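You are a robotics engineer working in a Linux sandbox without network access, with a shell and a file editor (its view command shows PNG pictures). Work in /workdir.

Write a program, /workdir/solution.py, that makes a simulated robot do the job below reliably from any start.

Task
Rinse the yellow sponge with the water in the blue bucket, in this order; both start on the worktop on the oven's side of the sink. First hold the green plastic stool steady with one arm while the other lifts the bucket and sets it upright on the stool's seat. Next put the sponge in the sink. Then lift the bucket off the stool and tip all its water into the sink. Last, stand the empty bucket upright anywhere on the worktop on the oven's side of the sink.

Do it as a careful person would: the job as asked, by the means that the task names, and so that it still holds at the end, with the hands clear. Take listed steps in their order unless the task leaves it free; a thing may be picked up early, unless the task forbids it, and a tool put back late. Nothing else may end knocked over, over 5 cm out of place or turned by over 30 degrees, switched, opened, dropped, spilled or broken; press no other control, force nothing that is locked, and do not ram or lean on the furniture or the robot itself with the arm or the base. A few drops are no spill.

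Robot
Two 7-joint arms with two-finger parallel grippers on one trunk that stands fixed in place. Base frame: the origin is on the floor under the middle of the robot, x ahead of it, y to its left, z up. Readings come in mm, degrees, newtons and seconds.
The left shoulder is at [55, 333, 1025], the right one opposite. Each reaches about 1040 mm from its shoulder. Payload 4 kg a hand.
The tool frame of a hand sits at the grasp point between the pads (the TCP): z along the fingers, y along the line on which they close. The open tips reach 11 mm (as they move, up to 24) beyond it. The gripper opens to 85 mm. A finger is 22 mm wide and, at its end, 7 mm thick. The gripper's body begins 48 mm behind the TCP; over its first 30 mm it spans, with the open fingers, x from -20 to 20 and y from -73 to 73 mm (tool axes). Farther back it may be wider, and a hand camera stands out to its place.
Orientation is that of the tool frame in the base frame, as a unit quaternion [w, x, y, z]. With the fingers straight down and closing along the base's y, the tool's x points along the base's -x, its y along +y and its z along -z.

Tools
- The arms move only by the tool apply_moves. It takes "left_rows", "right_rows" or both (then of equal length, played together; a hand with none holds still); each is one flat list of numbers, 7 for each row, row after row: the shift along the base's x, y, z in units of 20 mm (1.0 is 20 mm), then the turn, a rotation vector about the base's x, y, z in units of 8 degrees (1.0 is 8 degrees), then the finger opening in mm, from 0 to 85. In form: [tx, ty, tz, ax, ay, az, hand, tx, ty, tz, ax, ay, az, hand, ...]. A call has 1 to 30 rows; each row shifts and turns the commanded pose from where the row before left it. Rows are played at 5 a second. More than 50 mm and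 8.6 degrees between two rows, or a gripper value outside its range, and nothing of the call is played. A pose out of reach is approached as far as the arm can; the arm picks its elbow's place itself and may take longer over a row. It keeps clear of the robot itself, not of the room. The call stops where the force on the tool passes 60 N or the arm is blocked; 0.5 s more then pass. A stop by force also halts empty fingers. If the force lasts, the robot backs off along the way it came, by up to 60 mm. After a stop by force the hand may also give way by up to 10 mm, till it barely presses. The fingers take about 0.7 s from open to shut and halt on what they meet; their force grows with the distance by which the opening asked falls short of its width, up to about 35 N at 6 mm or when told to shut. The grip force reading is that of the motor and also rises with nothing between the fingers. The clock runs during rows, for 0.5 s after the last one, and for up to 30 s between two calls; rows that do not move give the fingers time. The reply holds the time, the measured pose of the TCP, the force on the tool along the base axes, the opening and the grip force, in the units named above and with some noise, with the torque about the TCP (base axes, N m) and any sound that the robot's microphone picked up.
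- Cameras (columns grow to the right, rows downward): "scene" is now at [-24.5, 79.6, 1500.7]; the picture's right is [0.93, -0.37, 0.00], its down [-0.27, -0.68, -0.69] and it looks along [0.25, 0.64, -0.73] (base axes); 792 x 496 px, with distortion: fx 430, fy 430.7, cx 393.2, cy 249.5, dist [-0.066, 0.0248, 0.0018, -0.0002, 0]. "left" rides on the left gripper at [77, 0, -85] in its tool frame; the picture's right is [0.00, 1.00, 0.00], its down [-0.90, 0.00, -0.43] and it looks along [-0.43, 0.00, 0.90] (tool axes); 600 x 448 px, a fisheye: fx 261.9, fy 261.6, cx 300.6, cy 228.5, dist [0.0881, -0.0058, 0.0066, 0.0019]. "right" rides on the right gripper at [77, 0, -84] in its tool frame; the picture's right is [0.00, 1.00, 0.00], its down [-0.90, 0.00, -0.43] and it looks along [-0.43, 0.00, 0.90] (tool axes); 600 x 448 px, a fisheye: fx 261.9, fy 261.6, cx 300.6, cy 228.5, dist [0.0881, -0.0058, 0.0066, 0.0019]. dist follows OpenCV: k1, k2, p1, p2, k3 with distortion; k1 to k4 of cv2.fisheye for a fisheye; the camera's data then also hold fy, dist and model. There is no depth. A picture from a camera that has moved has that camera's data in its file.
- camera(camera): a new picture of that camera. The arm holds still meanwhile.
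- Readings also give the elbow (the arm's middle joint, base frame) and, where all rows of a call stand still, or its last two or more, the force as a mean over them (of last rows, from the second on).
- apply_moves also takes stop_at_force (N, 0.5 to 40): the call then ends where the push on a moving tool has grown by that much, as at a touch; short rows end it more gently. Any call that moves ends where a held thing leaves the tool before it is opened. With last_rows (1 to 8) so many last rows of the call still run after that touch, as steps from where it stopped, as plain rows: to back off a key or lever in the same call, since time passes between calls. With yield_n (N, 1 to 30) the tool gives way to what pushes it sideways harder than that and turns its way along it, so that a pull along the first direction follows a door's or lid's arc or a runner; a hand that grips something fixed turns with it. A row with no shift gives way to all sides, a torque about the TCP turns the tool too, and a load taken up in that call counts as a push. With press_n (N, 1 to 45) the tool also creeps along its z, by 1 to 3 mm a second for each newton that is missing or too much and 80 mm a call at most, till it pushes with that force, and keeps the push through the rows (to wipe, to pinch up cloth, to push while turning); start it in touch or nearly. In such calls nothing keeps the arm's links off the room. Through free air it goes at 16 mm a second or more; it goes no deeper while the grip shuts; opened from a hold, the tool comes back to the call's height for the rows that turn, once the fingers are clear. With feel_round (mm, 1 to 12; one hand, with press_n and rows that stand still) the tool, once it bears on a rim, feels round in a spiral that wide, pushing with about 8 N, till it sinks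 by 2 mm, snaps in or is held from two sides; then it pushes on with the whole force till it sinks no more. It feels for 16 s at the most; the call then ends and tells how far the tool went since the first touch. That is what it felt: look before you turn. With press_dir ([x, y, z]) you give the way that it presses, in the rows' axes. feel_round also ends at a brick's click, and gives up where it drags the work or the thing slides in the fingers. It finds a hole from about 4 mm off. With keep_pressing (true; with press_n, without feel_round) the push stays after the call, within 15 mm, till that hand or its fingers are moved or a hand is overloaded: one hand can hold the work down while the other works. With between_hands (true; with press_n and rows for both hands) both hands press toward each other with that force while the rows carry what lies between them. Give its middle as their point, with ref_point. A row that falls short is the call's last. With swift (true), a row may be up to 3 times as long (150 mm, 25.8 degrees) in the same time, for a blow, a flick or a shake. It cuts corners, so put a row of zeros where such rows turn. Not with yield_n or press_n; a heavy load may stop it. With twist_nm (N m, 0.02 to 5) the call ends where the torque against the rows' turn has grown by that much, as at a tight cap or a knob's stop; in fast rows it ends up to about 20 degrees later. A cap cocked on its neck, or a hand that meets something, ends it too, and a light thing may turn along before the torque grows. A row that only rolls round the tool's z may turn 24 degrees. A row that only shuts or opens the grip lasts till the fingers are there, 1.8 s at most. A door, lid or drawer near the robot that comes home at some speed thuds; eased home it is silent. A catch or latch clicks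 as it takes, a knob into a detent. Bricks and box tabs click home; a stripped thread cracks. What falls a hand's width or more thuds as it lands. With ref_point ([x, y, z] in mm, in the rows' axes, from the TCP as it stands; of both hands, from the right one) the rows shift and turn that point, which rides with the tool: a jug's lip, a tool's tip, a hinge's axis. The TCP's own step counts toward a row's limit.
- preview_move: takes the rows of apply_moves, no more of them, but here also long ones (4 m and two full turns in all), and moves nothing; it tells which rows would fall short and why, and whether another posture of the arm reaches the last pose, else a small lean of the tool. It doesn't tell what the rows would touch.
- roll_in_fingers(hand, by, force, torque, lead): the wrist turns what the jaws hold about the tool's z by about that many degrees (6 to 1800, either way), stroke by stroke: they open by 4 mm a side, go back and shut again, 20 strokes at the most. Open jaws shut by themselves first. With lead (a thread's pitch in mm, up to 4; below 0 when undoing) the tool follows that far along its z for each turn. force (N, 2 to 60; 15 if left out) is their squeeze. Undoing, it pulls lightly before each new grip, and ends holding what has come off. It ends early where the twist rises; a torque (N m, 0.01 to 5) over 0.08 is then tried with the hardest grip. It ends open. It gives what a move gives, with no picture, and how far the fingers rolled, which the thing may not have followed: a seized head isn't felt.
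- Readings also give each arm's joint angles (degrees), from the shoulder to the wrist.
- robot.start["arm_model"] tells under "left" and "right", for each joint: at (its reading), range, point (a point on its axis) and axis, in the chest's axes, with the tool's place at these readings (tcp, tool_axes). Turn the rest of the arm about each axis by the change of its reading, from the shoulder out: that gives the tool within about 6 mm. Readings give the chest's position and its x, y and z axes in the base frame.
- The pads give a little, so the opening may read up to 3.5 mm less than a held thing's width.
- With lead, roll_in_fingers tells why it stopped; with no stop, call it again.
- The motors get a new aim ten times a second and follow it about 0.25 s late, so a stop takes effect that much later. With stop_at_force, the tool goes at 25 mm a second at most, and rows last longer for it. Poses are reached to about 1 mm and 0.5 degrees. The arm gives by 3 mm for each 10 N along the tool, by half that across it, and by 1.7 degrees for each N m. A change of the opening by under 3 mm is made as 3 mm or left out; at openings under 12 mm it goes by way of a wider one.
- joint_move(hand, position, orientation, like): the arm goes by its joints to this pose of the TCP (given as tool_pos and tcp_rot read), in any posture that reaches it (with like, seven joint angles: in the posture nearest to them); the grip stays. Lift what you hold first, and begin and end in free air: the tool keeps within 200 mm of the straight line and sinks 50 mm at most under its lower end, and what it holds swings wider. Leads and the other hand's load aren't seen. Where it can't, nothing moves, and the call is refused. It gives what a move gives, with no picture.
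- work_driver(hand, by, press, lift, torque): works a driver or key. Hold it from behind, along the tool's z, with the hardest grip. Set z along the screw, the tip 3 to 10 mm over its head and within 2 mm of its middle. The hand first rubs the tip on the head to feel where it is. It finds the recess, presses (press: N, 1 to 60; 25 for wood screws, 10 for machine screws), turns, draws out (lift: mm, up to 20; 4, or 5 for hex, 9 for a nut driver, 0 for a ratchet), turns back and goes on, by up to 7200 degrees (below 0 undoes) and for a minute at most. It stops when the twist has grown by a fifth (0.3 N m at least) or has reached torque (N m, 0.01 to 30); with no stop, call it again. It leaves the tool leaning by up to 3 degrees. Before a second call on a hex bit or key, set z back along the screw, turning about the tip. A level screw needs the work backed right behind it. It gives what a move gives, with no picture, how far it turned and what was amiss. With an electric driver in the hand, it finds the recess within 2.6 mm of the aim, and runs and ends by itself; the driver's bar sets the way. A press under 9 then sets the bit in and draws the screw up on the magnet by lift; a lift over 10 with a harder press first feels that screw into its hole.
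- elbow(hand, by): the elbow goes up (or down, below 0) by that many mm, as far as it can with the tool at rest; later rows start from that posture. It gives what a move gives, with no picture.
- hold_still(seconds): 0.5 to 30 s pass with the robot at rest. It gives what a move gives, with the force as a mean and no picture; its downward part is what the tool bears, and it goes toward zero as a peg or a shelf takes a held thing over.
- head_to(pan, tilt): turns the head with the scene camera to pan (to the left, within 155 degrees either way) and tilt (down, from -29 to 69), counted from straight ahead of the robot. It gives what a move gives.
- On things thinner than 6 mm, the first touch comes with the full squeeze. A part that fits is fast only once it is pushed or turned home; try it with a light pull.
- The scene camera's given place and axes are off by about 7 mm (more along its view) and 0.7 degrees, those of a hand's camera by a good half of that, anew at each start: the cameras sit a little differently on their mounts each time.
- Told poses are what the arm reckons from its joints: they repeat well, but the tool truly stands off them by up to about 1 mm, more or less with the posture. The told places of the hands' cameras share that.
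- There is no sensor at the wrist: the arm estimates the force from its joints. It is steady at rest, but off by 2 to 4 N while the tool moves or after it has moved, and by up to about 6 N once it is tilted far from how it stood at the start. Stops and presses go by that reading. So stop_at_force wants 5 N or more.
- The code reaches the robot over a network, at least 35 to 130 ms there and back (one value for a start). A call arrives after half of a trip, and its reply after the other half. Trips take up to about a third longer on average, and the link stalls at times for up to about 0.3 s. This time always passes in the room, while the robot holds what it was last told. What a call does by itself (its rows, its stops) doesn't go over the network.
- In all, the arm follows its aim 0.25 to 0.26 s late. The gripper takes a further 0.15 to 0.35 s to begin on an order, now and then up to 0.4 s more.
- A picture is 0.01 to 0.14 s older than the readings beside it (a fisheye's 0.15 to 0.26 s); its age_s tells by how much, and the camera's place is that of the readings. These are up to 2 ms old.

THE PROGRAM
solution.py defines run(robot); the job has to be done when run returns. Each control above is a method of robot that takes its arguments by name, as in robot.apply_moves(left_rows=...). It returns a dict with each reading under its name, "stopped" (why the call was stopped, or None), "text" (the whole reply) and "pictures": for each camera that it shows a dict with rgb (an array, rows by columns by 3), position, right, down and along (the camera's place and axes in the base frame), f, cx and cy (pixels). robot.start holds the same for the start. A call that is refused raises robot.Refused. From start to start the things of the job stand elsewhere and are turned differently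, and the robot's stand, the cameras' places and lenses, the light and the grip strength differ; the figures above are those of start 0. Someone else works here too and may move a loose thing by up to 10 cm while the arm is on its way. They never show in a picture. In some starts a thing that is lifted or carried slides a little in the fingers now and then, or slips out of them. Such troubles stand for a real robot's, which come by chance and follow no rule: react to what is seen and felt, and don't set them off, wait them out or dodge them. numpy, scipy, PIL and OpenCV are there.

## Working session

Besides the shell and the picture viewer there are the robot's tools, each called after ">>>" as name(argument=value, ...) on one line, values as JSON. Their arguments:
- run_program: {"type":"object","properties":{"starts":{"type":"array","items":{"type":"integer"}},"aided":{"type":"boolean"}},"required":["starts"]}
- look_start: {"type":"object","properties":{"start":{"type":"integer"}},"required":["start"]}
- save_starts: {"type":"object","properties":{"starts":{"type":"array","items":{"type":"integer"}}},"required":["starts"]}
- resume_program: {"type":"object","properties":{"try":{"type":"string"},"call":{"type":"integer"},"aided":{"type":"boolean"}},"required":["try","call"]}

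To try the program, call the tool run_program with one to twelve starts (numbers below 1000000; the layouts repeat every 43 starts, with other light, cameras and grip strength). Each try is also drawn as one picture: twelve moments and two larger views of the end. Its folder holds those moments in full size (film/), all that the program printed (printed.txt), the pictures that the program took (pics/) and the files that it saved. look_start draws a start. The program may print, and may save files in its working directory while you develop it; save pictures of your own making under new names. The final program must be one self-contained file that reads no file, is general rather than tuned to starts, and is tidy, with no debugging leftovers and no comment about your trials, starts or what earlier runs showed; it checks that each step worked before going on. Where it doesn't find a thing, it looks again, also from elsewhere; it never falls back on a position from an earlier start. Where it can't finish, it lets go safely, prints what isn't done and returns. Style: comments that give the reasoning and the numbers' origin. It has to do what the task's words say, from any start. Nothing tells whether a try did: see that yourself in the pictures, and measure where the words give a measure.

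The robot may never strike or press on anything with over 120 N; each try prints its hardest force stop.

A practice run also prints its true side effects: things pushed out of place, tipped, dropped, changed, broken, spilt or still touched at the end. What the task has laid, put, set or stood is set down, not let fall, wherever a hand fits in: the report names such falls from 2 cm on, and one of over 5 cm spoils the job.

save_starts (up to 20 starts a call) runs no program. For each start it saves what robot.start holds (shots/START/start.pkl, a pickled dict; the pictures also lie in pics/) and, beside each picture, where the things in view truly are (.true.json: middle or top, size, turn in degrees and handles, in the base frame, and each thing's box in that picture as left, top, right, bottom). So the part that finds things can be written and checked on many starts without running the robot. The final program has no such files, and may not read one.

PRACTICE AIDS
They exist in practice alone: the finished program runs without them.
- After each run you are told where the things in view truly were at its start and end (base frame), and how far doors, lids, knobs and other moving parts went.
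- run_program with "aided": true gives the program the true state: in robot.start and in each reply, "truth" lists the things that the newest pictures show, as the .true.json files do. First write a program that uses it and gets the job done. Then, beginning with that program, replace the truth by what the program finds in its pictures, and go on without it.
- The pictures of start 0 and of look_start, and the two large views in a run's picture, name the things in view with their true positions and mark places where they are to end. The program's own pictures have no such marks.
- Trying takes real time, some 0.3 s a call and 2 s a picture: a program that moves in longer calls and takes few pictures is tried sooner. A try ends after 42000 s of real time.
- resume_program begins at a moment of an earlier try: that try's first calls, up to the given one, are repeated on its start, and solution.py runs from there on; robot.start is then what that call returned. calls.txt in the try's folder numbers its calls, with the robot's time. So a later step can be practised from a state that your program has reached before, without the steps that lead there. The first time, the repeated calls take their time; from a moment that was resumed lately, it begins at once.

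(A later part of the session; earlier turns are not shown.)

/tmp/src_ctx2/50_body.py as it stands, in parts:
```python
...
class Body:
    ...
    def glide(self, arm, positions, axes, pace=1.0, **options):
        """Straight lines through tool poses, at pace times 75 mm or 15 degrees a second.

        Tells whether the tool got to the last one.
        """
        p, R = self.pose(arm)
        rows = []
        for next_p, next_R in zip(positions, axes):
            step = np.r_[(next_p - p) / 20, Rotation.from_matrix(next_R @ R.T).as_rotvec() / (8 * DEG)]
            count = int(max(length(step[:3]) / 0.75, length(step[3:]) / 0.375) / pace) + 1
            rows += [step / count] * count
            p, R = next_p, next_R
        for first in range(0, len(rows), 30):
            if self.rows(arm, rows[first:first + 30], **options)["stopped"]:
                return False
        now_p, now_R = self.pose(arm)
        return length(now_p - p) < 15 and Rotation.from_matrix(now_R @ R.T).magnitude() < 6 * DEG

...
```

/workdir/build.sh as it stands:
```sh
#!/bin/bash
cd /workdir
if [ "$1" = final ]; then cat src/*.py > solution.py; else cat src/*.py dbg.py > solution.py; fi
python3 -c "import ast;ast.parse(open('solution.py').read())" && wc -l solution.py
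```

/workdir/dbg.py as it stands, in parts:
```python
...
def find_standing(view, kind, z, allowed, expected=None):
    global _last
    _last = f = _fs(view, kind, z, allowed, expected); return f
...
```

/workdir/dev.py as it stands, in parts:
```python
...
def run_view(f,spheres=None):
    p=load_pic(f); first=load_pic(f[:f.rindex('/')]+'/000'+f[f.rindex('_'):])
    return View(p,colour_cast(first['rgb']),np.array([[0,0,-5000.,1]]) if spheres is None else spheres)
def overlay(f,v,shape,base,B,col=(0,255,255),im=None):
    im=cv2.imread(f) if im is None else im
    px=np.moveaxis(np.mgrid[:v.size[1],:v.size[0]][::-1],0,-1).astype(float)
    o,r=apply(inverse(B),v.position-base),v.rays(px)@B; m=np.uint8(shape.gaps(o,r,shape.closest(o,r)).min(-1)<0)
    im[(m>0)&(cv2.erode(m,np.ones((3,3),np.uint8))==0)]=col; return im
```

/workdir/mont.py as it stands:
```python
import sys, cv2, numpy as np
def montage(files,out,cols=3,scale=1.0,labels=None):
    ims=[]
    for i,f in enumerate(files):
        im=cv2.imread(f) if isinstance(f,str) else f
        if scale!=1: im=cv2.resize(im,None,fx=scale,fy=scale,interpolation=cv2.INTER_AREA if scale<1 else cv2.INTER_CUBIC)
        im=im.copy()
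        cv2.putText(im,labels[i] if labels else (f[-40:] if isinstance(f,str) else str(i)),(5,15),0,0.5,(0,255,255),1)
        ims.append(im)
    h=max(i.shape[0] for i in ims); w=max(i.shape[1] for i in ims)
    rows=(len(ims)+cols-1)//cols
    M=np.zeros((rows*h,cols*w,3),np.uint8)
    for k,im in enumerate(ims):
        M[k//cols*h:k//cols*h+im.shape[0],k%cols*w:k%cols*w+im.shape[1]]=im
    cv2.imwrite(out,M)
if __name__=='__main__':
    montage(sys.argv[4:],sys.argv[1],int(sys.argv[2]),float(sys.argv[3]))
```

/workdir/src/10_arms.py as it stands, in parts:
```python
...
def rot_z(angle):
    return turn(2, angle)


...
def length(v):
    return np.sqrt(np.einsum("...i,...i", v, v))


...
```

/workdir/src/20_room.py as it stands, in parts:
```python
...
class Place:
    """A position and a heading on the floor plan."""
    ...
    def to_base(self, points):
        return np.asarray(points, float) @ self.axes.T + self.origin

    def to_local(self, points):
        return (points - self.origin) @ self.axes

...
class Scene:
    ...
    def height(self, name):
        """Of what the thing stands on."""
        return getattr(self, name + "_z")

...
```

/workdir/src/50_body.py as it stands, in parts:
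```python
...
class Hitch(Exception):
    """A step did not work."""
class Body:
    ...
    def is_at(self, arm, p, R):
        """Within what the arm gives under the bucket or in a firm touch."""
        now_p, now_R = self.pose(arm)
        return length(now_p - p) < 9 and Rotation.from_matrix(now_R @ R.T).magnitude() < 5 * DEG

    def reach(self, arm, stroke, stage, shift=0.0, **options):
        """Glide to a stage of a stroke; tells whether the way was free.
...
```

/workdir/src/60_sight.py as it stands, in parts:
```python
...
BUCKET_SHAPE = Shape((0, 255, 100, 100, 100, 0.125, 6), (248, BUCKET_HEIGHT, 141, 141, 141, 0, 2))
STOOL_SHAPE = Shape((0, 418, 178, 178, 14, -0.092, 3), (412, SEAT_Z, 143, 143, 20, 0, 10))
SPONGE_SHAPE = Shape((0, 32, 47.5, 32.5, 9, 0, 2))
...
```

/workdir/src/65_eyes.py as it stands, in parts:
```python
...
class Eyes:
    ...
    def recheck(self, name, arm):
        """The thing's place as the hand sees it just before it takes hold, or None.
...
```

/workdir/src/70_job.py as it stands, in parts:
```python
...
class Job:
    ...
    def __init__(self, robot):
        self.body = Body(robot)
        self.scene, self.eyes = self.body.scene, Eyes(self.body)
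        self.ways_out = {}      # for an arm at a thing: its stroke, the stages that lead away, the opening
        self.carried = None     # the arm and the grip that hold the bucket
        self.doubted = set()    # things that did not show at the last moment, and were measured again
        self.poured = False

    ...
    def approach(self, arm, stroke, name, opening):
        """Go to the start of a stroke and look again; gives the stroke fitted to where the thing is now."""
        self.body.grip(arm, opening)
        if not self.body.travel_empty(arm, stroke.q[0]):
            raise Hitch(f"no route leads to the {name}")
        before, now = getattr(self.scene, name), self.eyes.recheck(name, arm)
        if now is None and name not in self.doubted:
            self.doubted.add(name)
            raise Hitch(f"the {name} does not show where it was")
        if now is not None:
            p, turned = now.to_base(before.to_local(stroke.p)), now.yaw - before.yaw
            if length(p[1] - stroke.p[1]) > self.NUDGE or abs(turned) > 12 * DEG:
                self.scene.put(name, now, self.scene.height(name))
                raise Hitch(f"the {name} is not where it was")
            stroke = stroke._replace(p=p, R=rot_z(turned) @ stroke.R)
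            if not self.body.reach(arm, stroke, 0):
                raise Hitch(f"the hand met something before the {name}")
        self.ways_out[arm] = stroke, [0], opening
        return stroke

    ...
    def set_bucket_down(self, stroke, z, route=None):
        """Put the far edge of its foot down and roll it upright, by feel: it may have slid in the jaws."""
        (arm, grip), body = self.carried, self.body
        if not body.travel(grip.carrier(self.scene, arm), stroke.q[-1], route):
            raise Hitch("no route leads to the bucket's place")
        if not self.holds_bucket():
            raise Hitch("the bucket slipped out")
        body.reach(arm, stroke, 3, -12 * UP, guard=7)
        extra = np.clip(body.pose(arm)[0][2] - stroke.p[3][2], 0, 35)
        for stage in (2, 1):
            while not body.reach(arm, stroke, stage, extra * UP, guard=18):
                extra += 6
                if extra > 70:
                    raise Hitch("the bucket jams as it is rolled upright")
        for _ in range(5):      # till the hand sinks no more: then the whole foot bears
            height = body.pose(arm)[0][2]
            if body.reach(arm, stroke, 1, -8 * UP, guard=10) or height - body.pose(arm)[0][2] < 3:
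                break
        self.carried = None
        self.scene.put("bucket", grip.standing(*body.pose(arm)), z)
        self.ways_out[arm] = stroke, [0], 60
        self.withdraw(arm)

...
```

View /workdir/v/a.png

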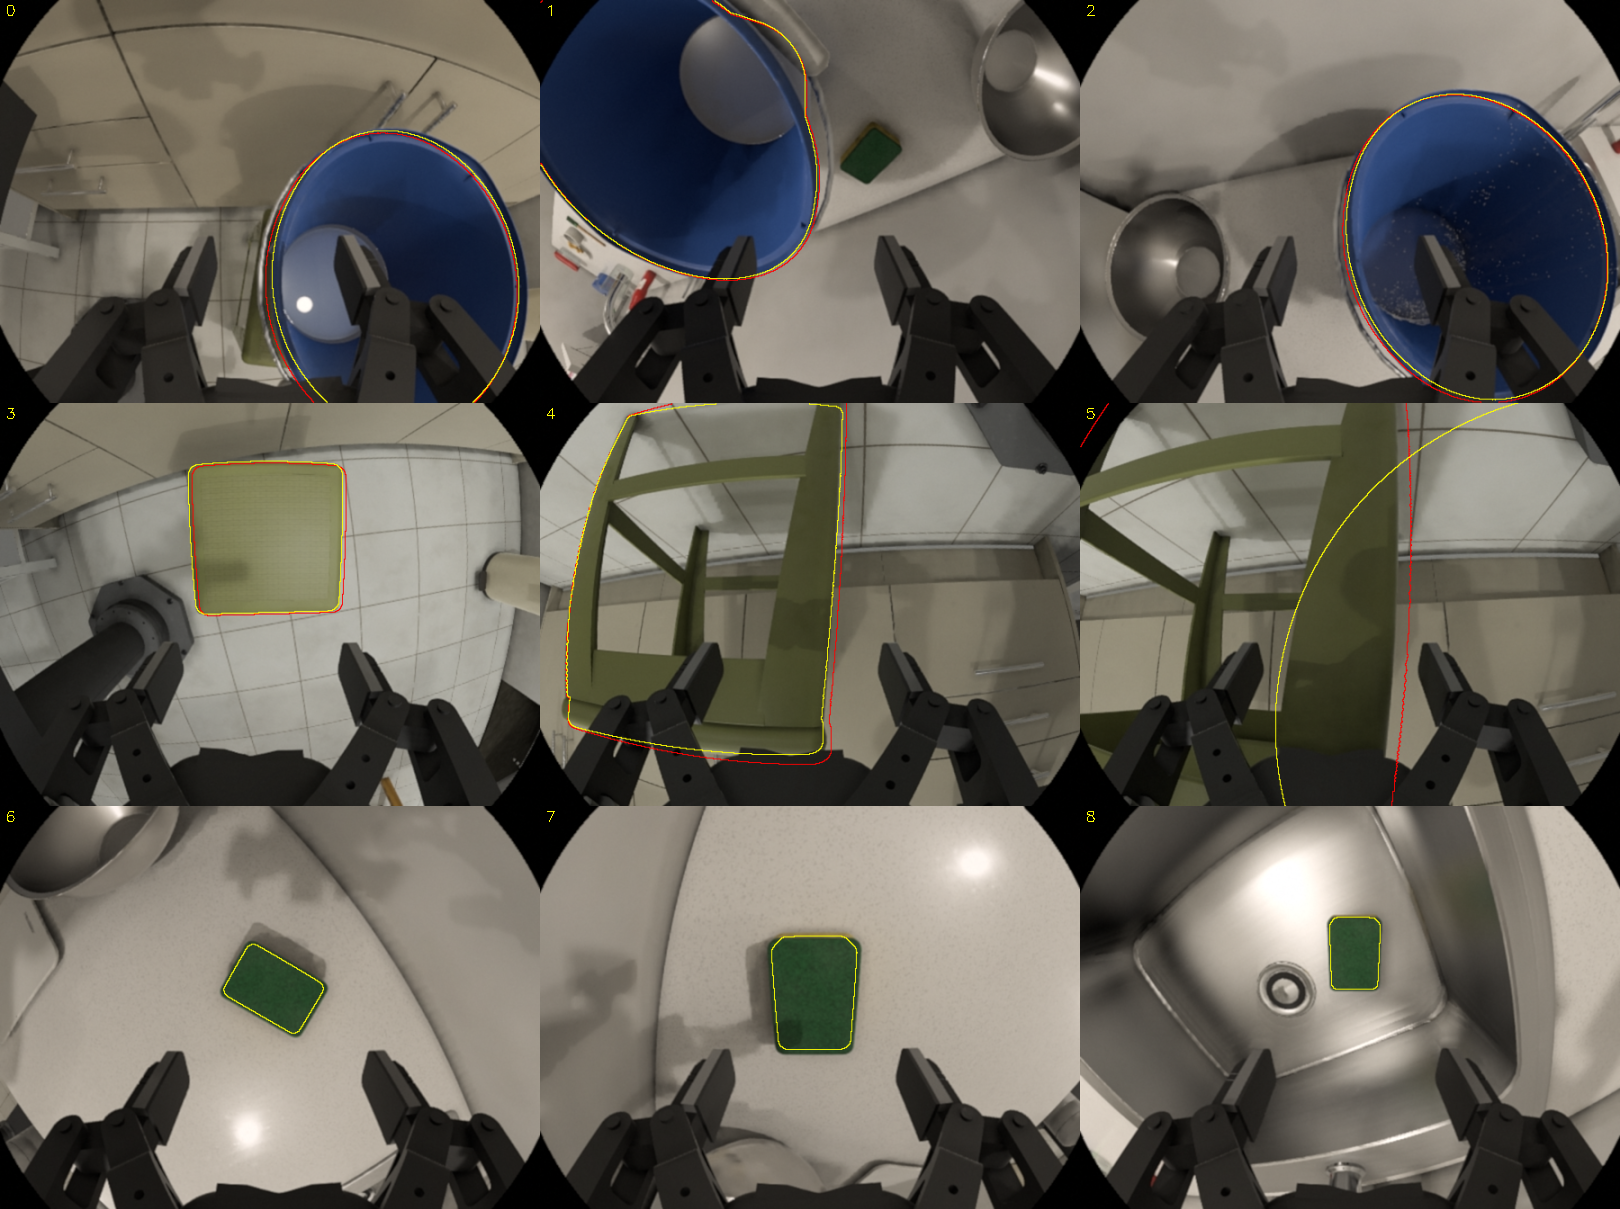

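```bash
cd /workdir && export OMP_NUM_THREADS=1 && ls runs/014_start9/pics/*png | xargs -n1 basename | head -14 | tr '\n' ' '; python3 - <<'E'
from dev import *
from mont import montage
import os
ims=[]
def pic(run,k): return sorted(glob.glob(f'runs/{run}/pics/*.png'))[3:][k]
for f,c,y in ((pic('014_start3',1),(579,255),-9),(pic('014_start3',2),(579,255),-9),(pic('014_start9',2),(414,-240),-13),(pic('014_start9',3),(414,-240),-13)):
    v=run_view(f); fit=find_standing(v,KINDS['stool'],0,lambda P:length(P[:,:2]-c)<1500,Place(*c,y*DEG)); print(f,fit.place.origin[:2]-c,fit.place.yaw/DEG,np.round(fit[1:4],2).tolist())
    im=overlay(f,v,STOOL_SHAPE,np.r_[c,0],rot_z(y*DEG),(0,0,255)); ims.append(overlay(f,v,STOOL_SHAPE,np.r_[fit.place.origin[:2],0],rot_z(fit.place.yaw),im=im))
montage(ims,'v/a.png',2,1.3)
E
```

```text
000_left.png 000_right.png 000_scene.png 004_left.png 008_right.png 015_right.png 021_right.png 030_left.png 079_left.png 085_right.png 091_right.png 096_right.png 104_left.png 134_right.png runs/014_start3/pics/010_left.png [-2.  8.] 80.18413070734286 [545.91, 0.08, 69.37]
runs/014_start3/pics/018_right.png [18. 12.] -14.421509244321225 [945.12, 0.0, 31.0]
runs/014_start9/pics/015_right.png [-1. -2.] 76.4512590274999 [1172.78, 0.0, 140.27]
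runs/014_start9/pics/021_right.png [ -3. -10.] 77.52249655715364 [1005.06, 0.0, 27.66]xargs: basename: terminated by signal 13
```

View /workdir/v/a.png

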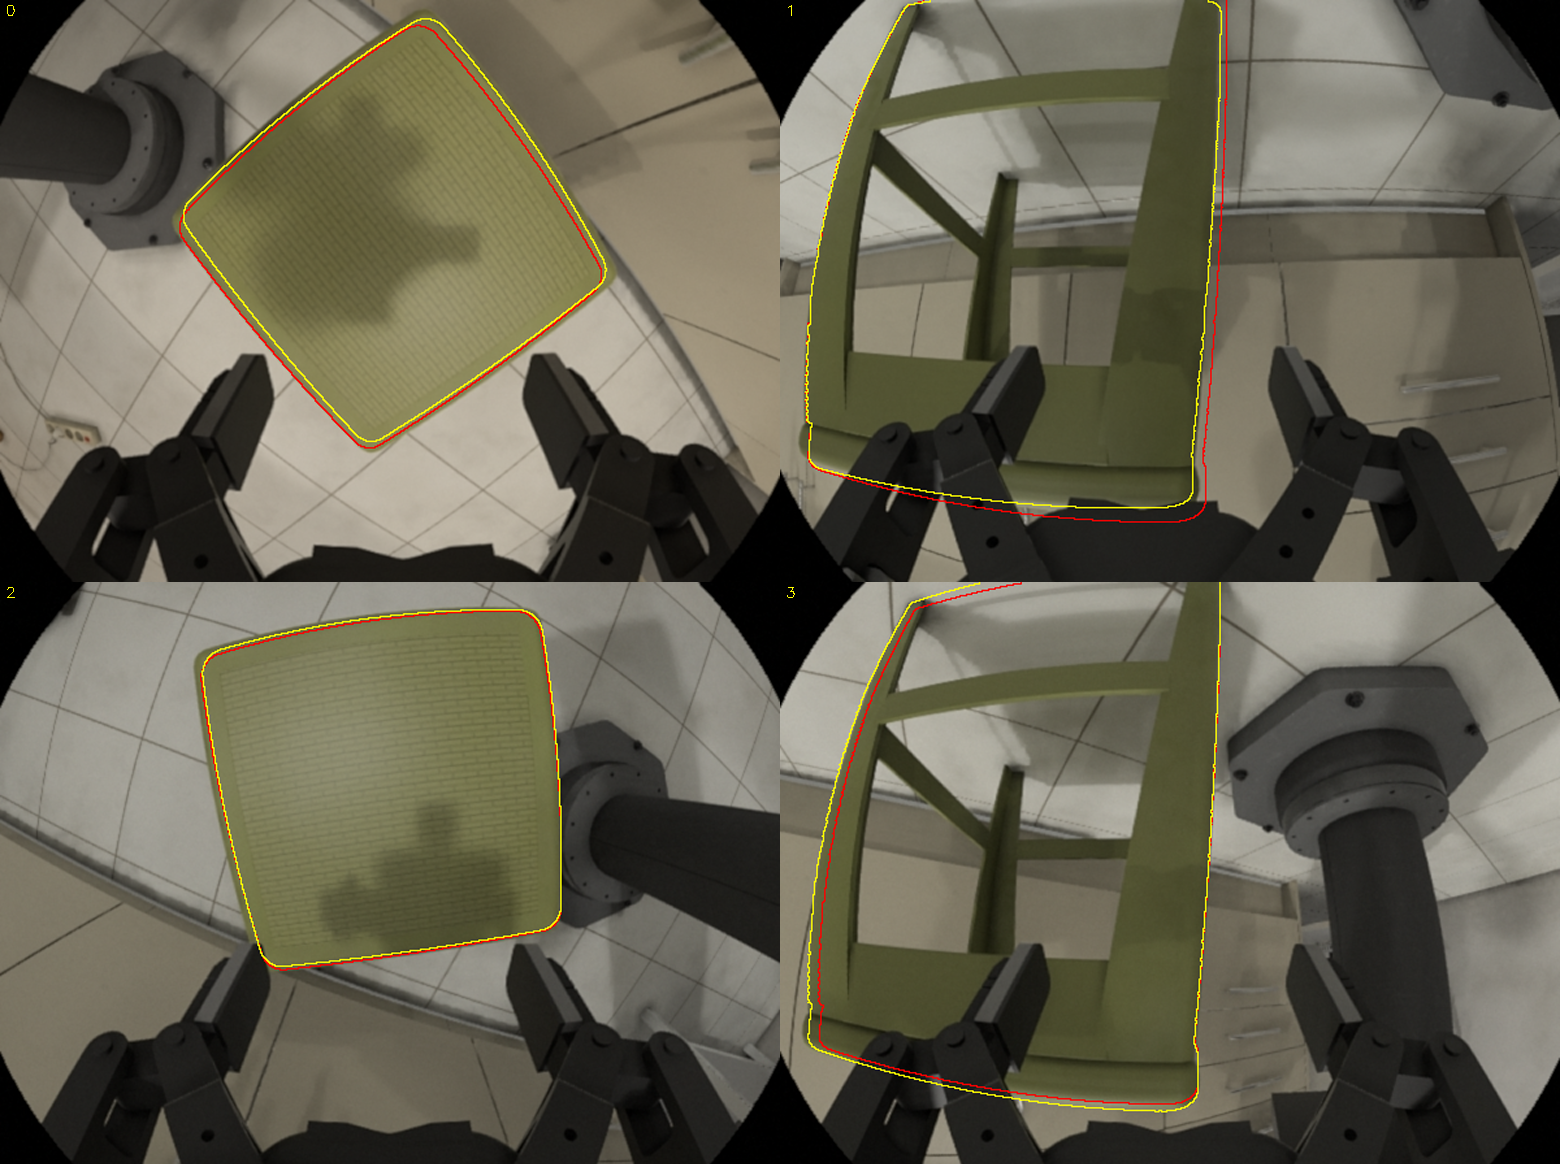

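```bash
cd /workdir && python3 - <<'E'
def sub(p,a,b):
    s=open(p).read(); assert s.count(a)==1,(p,a,s.count(a)); open(p,'w').write(s.replace(a,b))
J='src/70_job.py'; s=open(J).read()
old=s[s.index('        before, now = getattr(self.scene, name), self.eyes.recheck(name, arm)'):s.index('        self.ways_out[arm] = stroke, [0], opening')]
sub(J,old,'''        before, now = getattr(self.scene, name), self.eyes.recheck(name, arm)
        fitted = now and stroke._replace(p=now.to_base(before.to_local(stroke.p)),
                                         R=rot_z(now.yaw - before.yaw) @ stroke.R)
        if now and length(fitted.p[1] - stroke.p[1]) < self.NUDGE and abs(now.yaw - before.yaw) < 12 * DEG:
            if name != "stool":     # from the side, its distance shows less well than it did from above
                stroke = fitted
                self.body.reach(arm, stroke, 0)
        elif name not in self.doubted or self.doubted[name].gap(before) > 15:
            # Two measurements that agree count for more than this partial view.
            self.doubted[name] = before
            if now and now.gap(before) < 150:
                self.scene.put(name, now, self.scene.height(name))
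            raise Hitch(f"the {name} does not show where it was")
''')
sub(J,'''        self.doubted = set()    # things that did not show at the last moment, and were measured again
''','''        self.doubted = {}       # the measured places of things that the last look did not bear out
''')
sub(J,'''        for stage in (2, 1):
            while not body.reach(arm, stroke, stage, extra * UP, guard=18):''','''        for stage, share in ((2, 2), (1, 1)):       # having slid, it also hangs steeper and needs a higher arc
            while not body.reach(arm, stroke, stage, share * extra * UP, guard=18):''')
sub(J,"-8 * UP, guard=10)","-8 * UP, guard=self.GUARD)")
sub('src/50_body.py',"length(now_p - p) < 9 and Rotation.from_matrix(now_R @ R.T).magnitude() < 5 * DEG","length(now_p - p) < 15 and Rotation.from_matrix(now_R @ R.T).magnitude() < 6 * DEG")
sub('src/60_sight.py',"(412, SEAT_Z, 143, 143, 20, 0, 10)","(412, SEAT_Z, 146, 146, 20, 0, 10)")
E
./build.sh
```

```text
1984 solution.py
```

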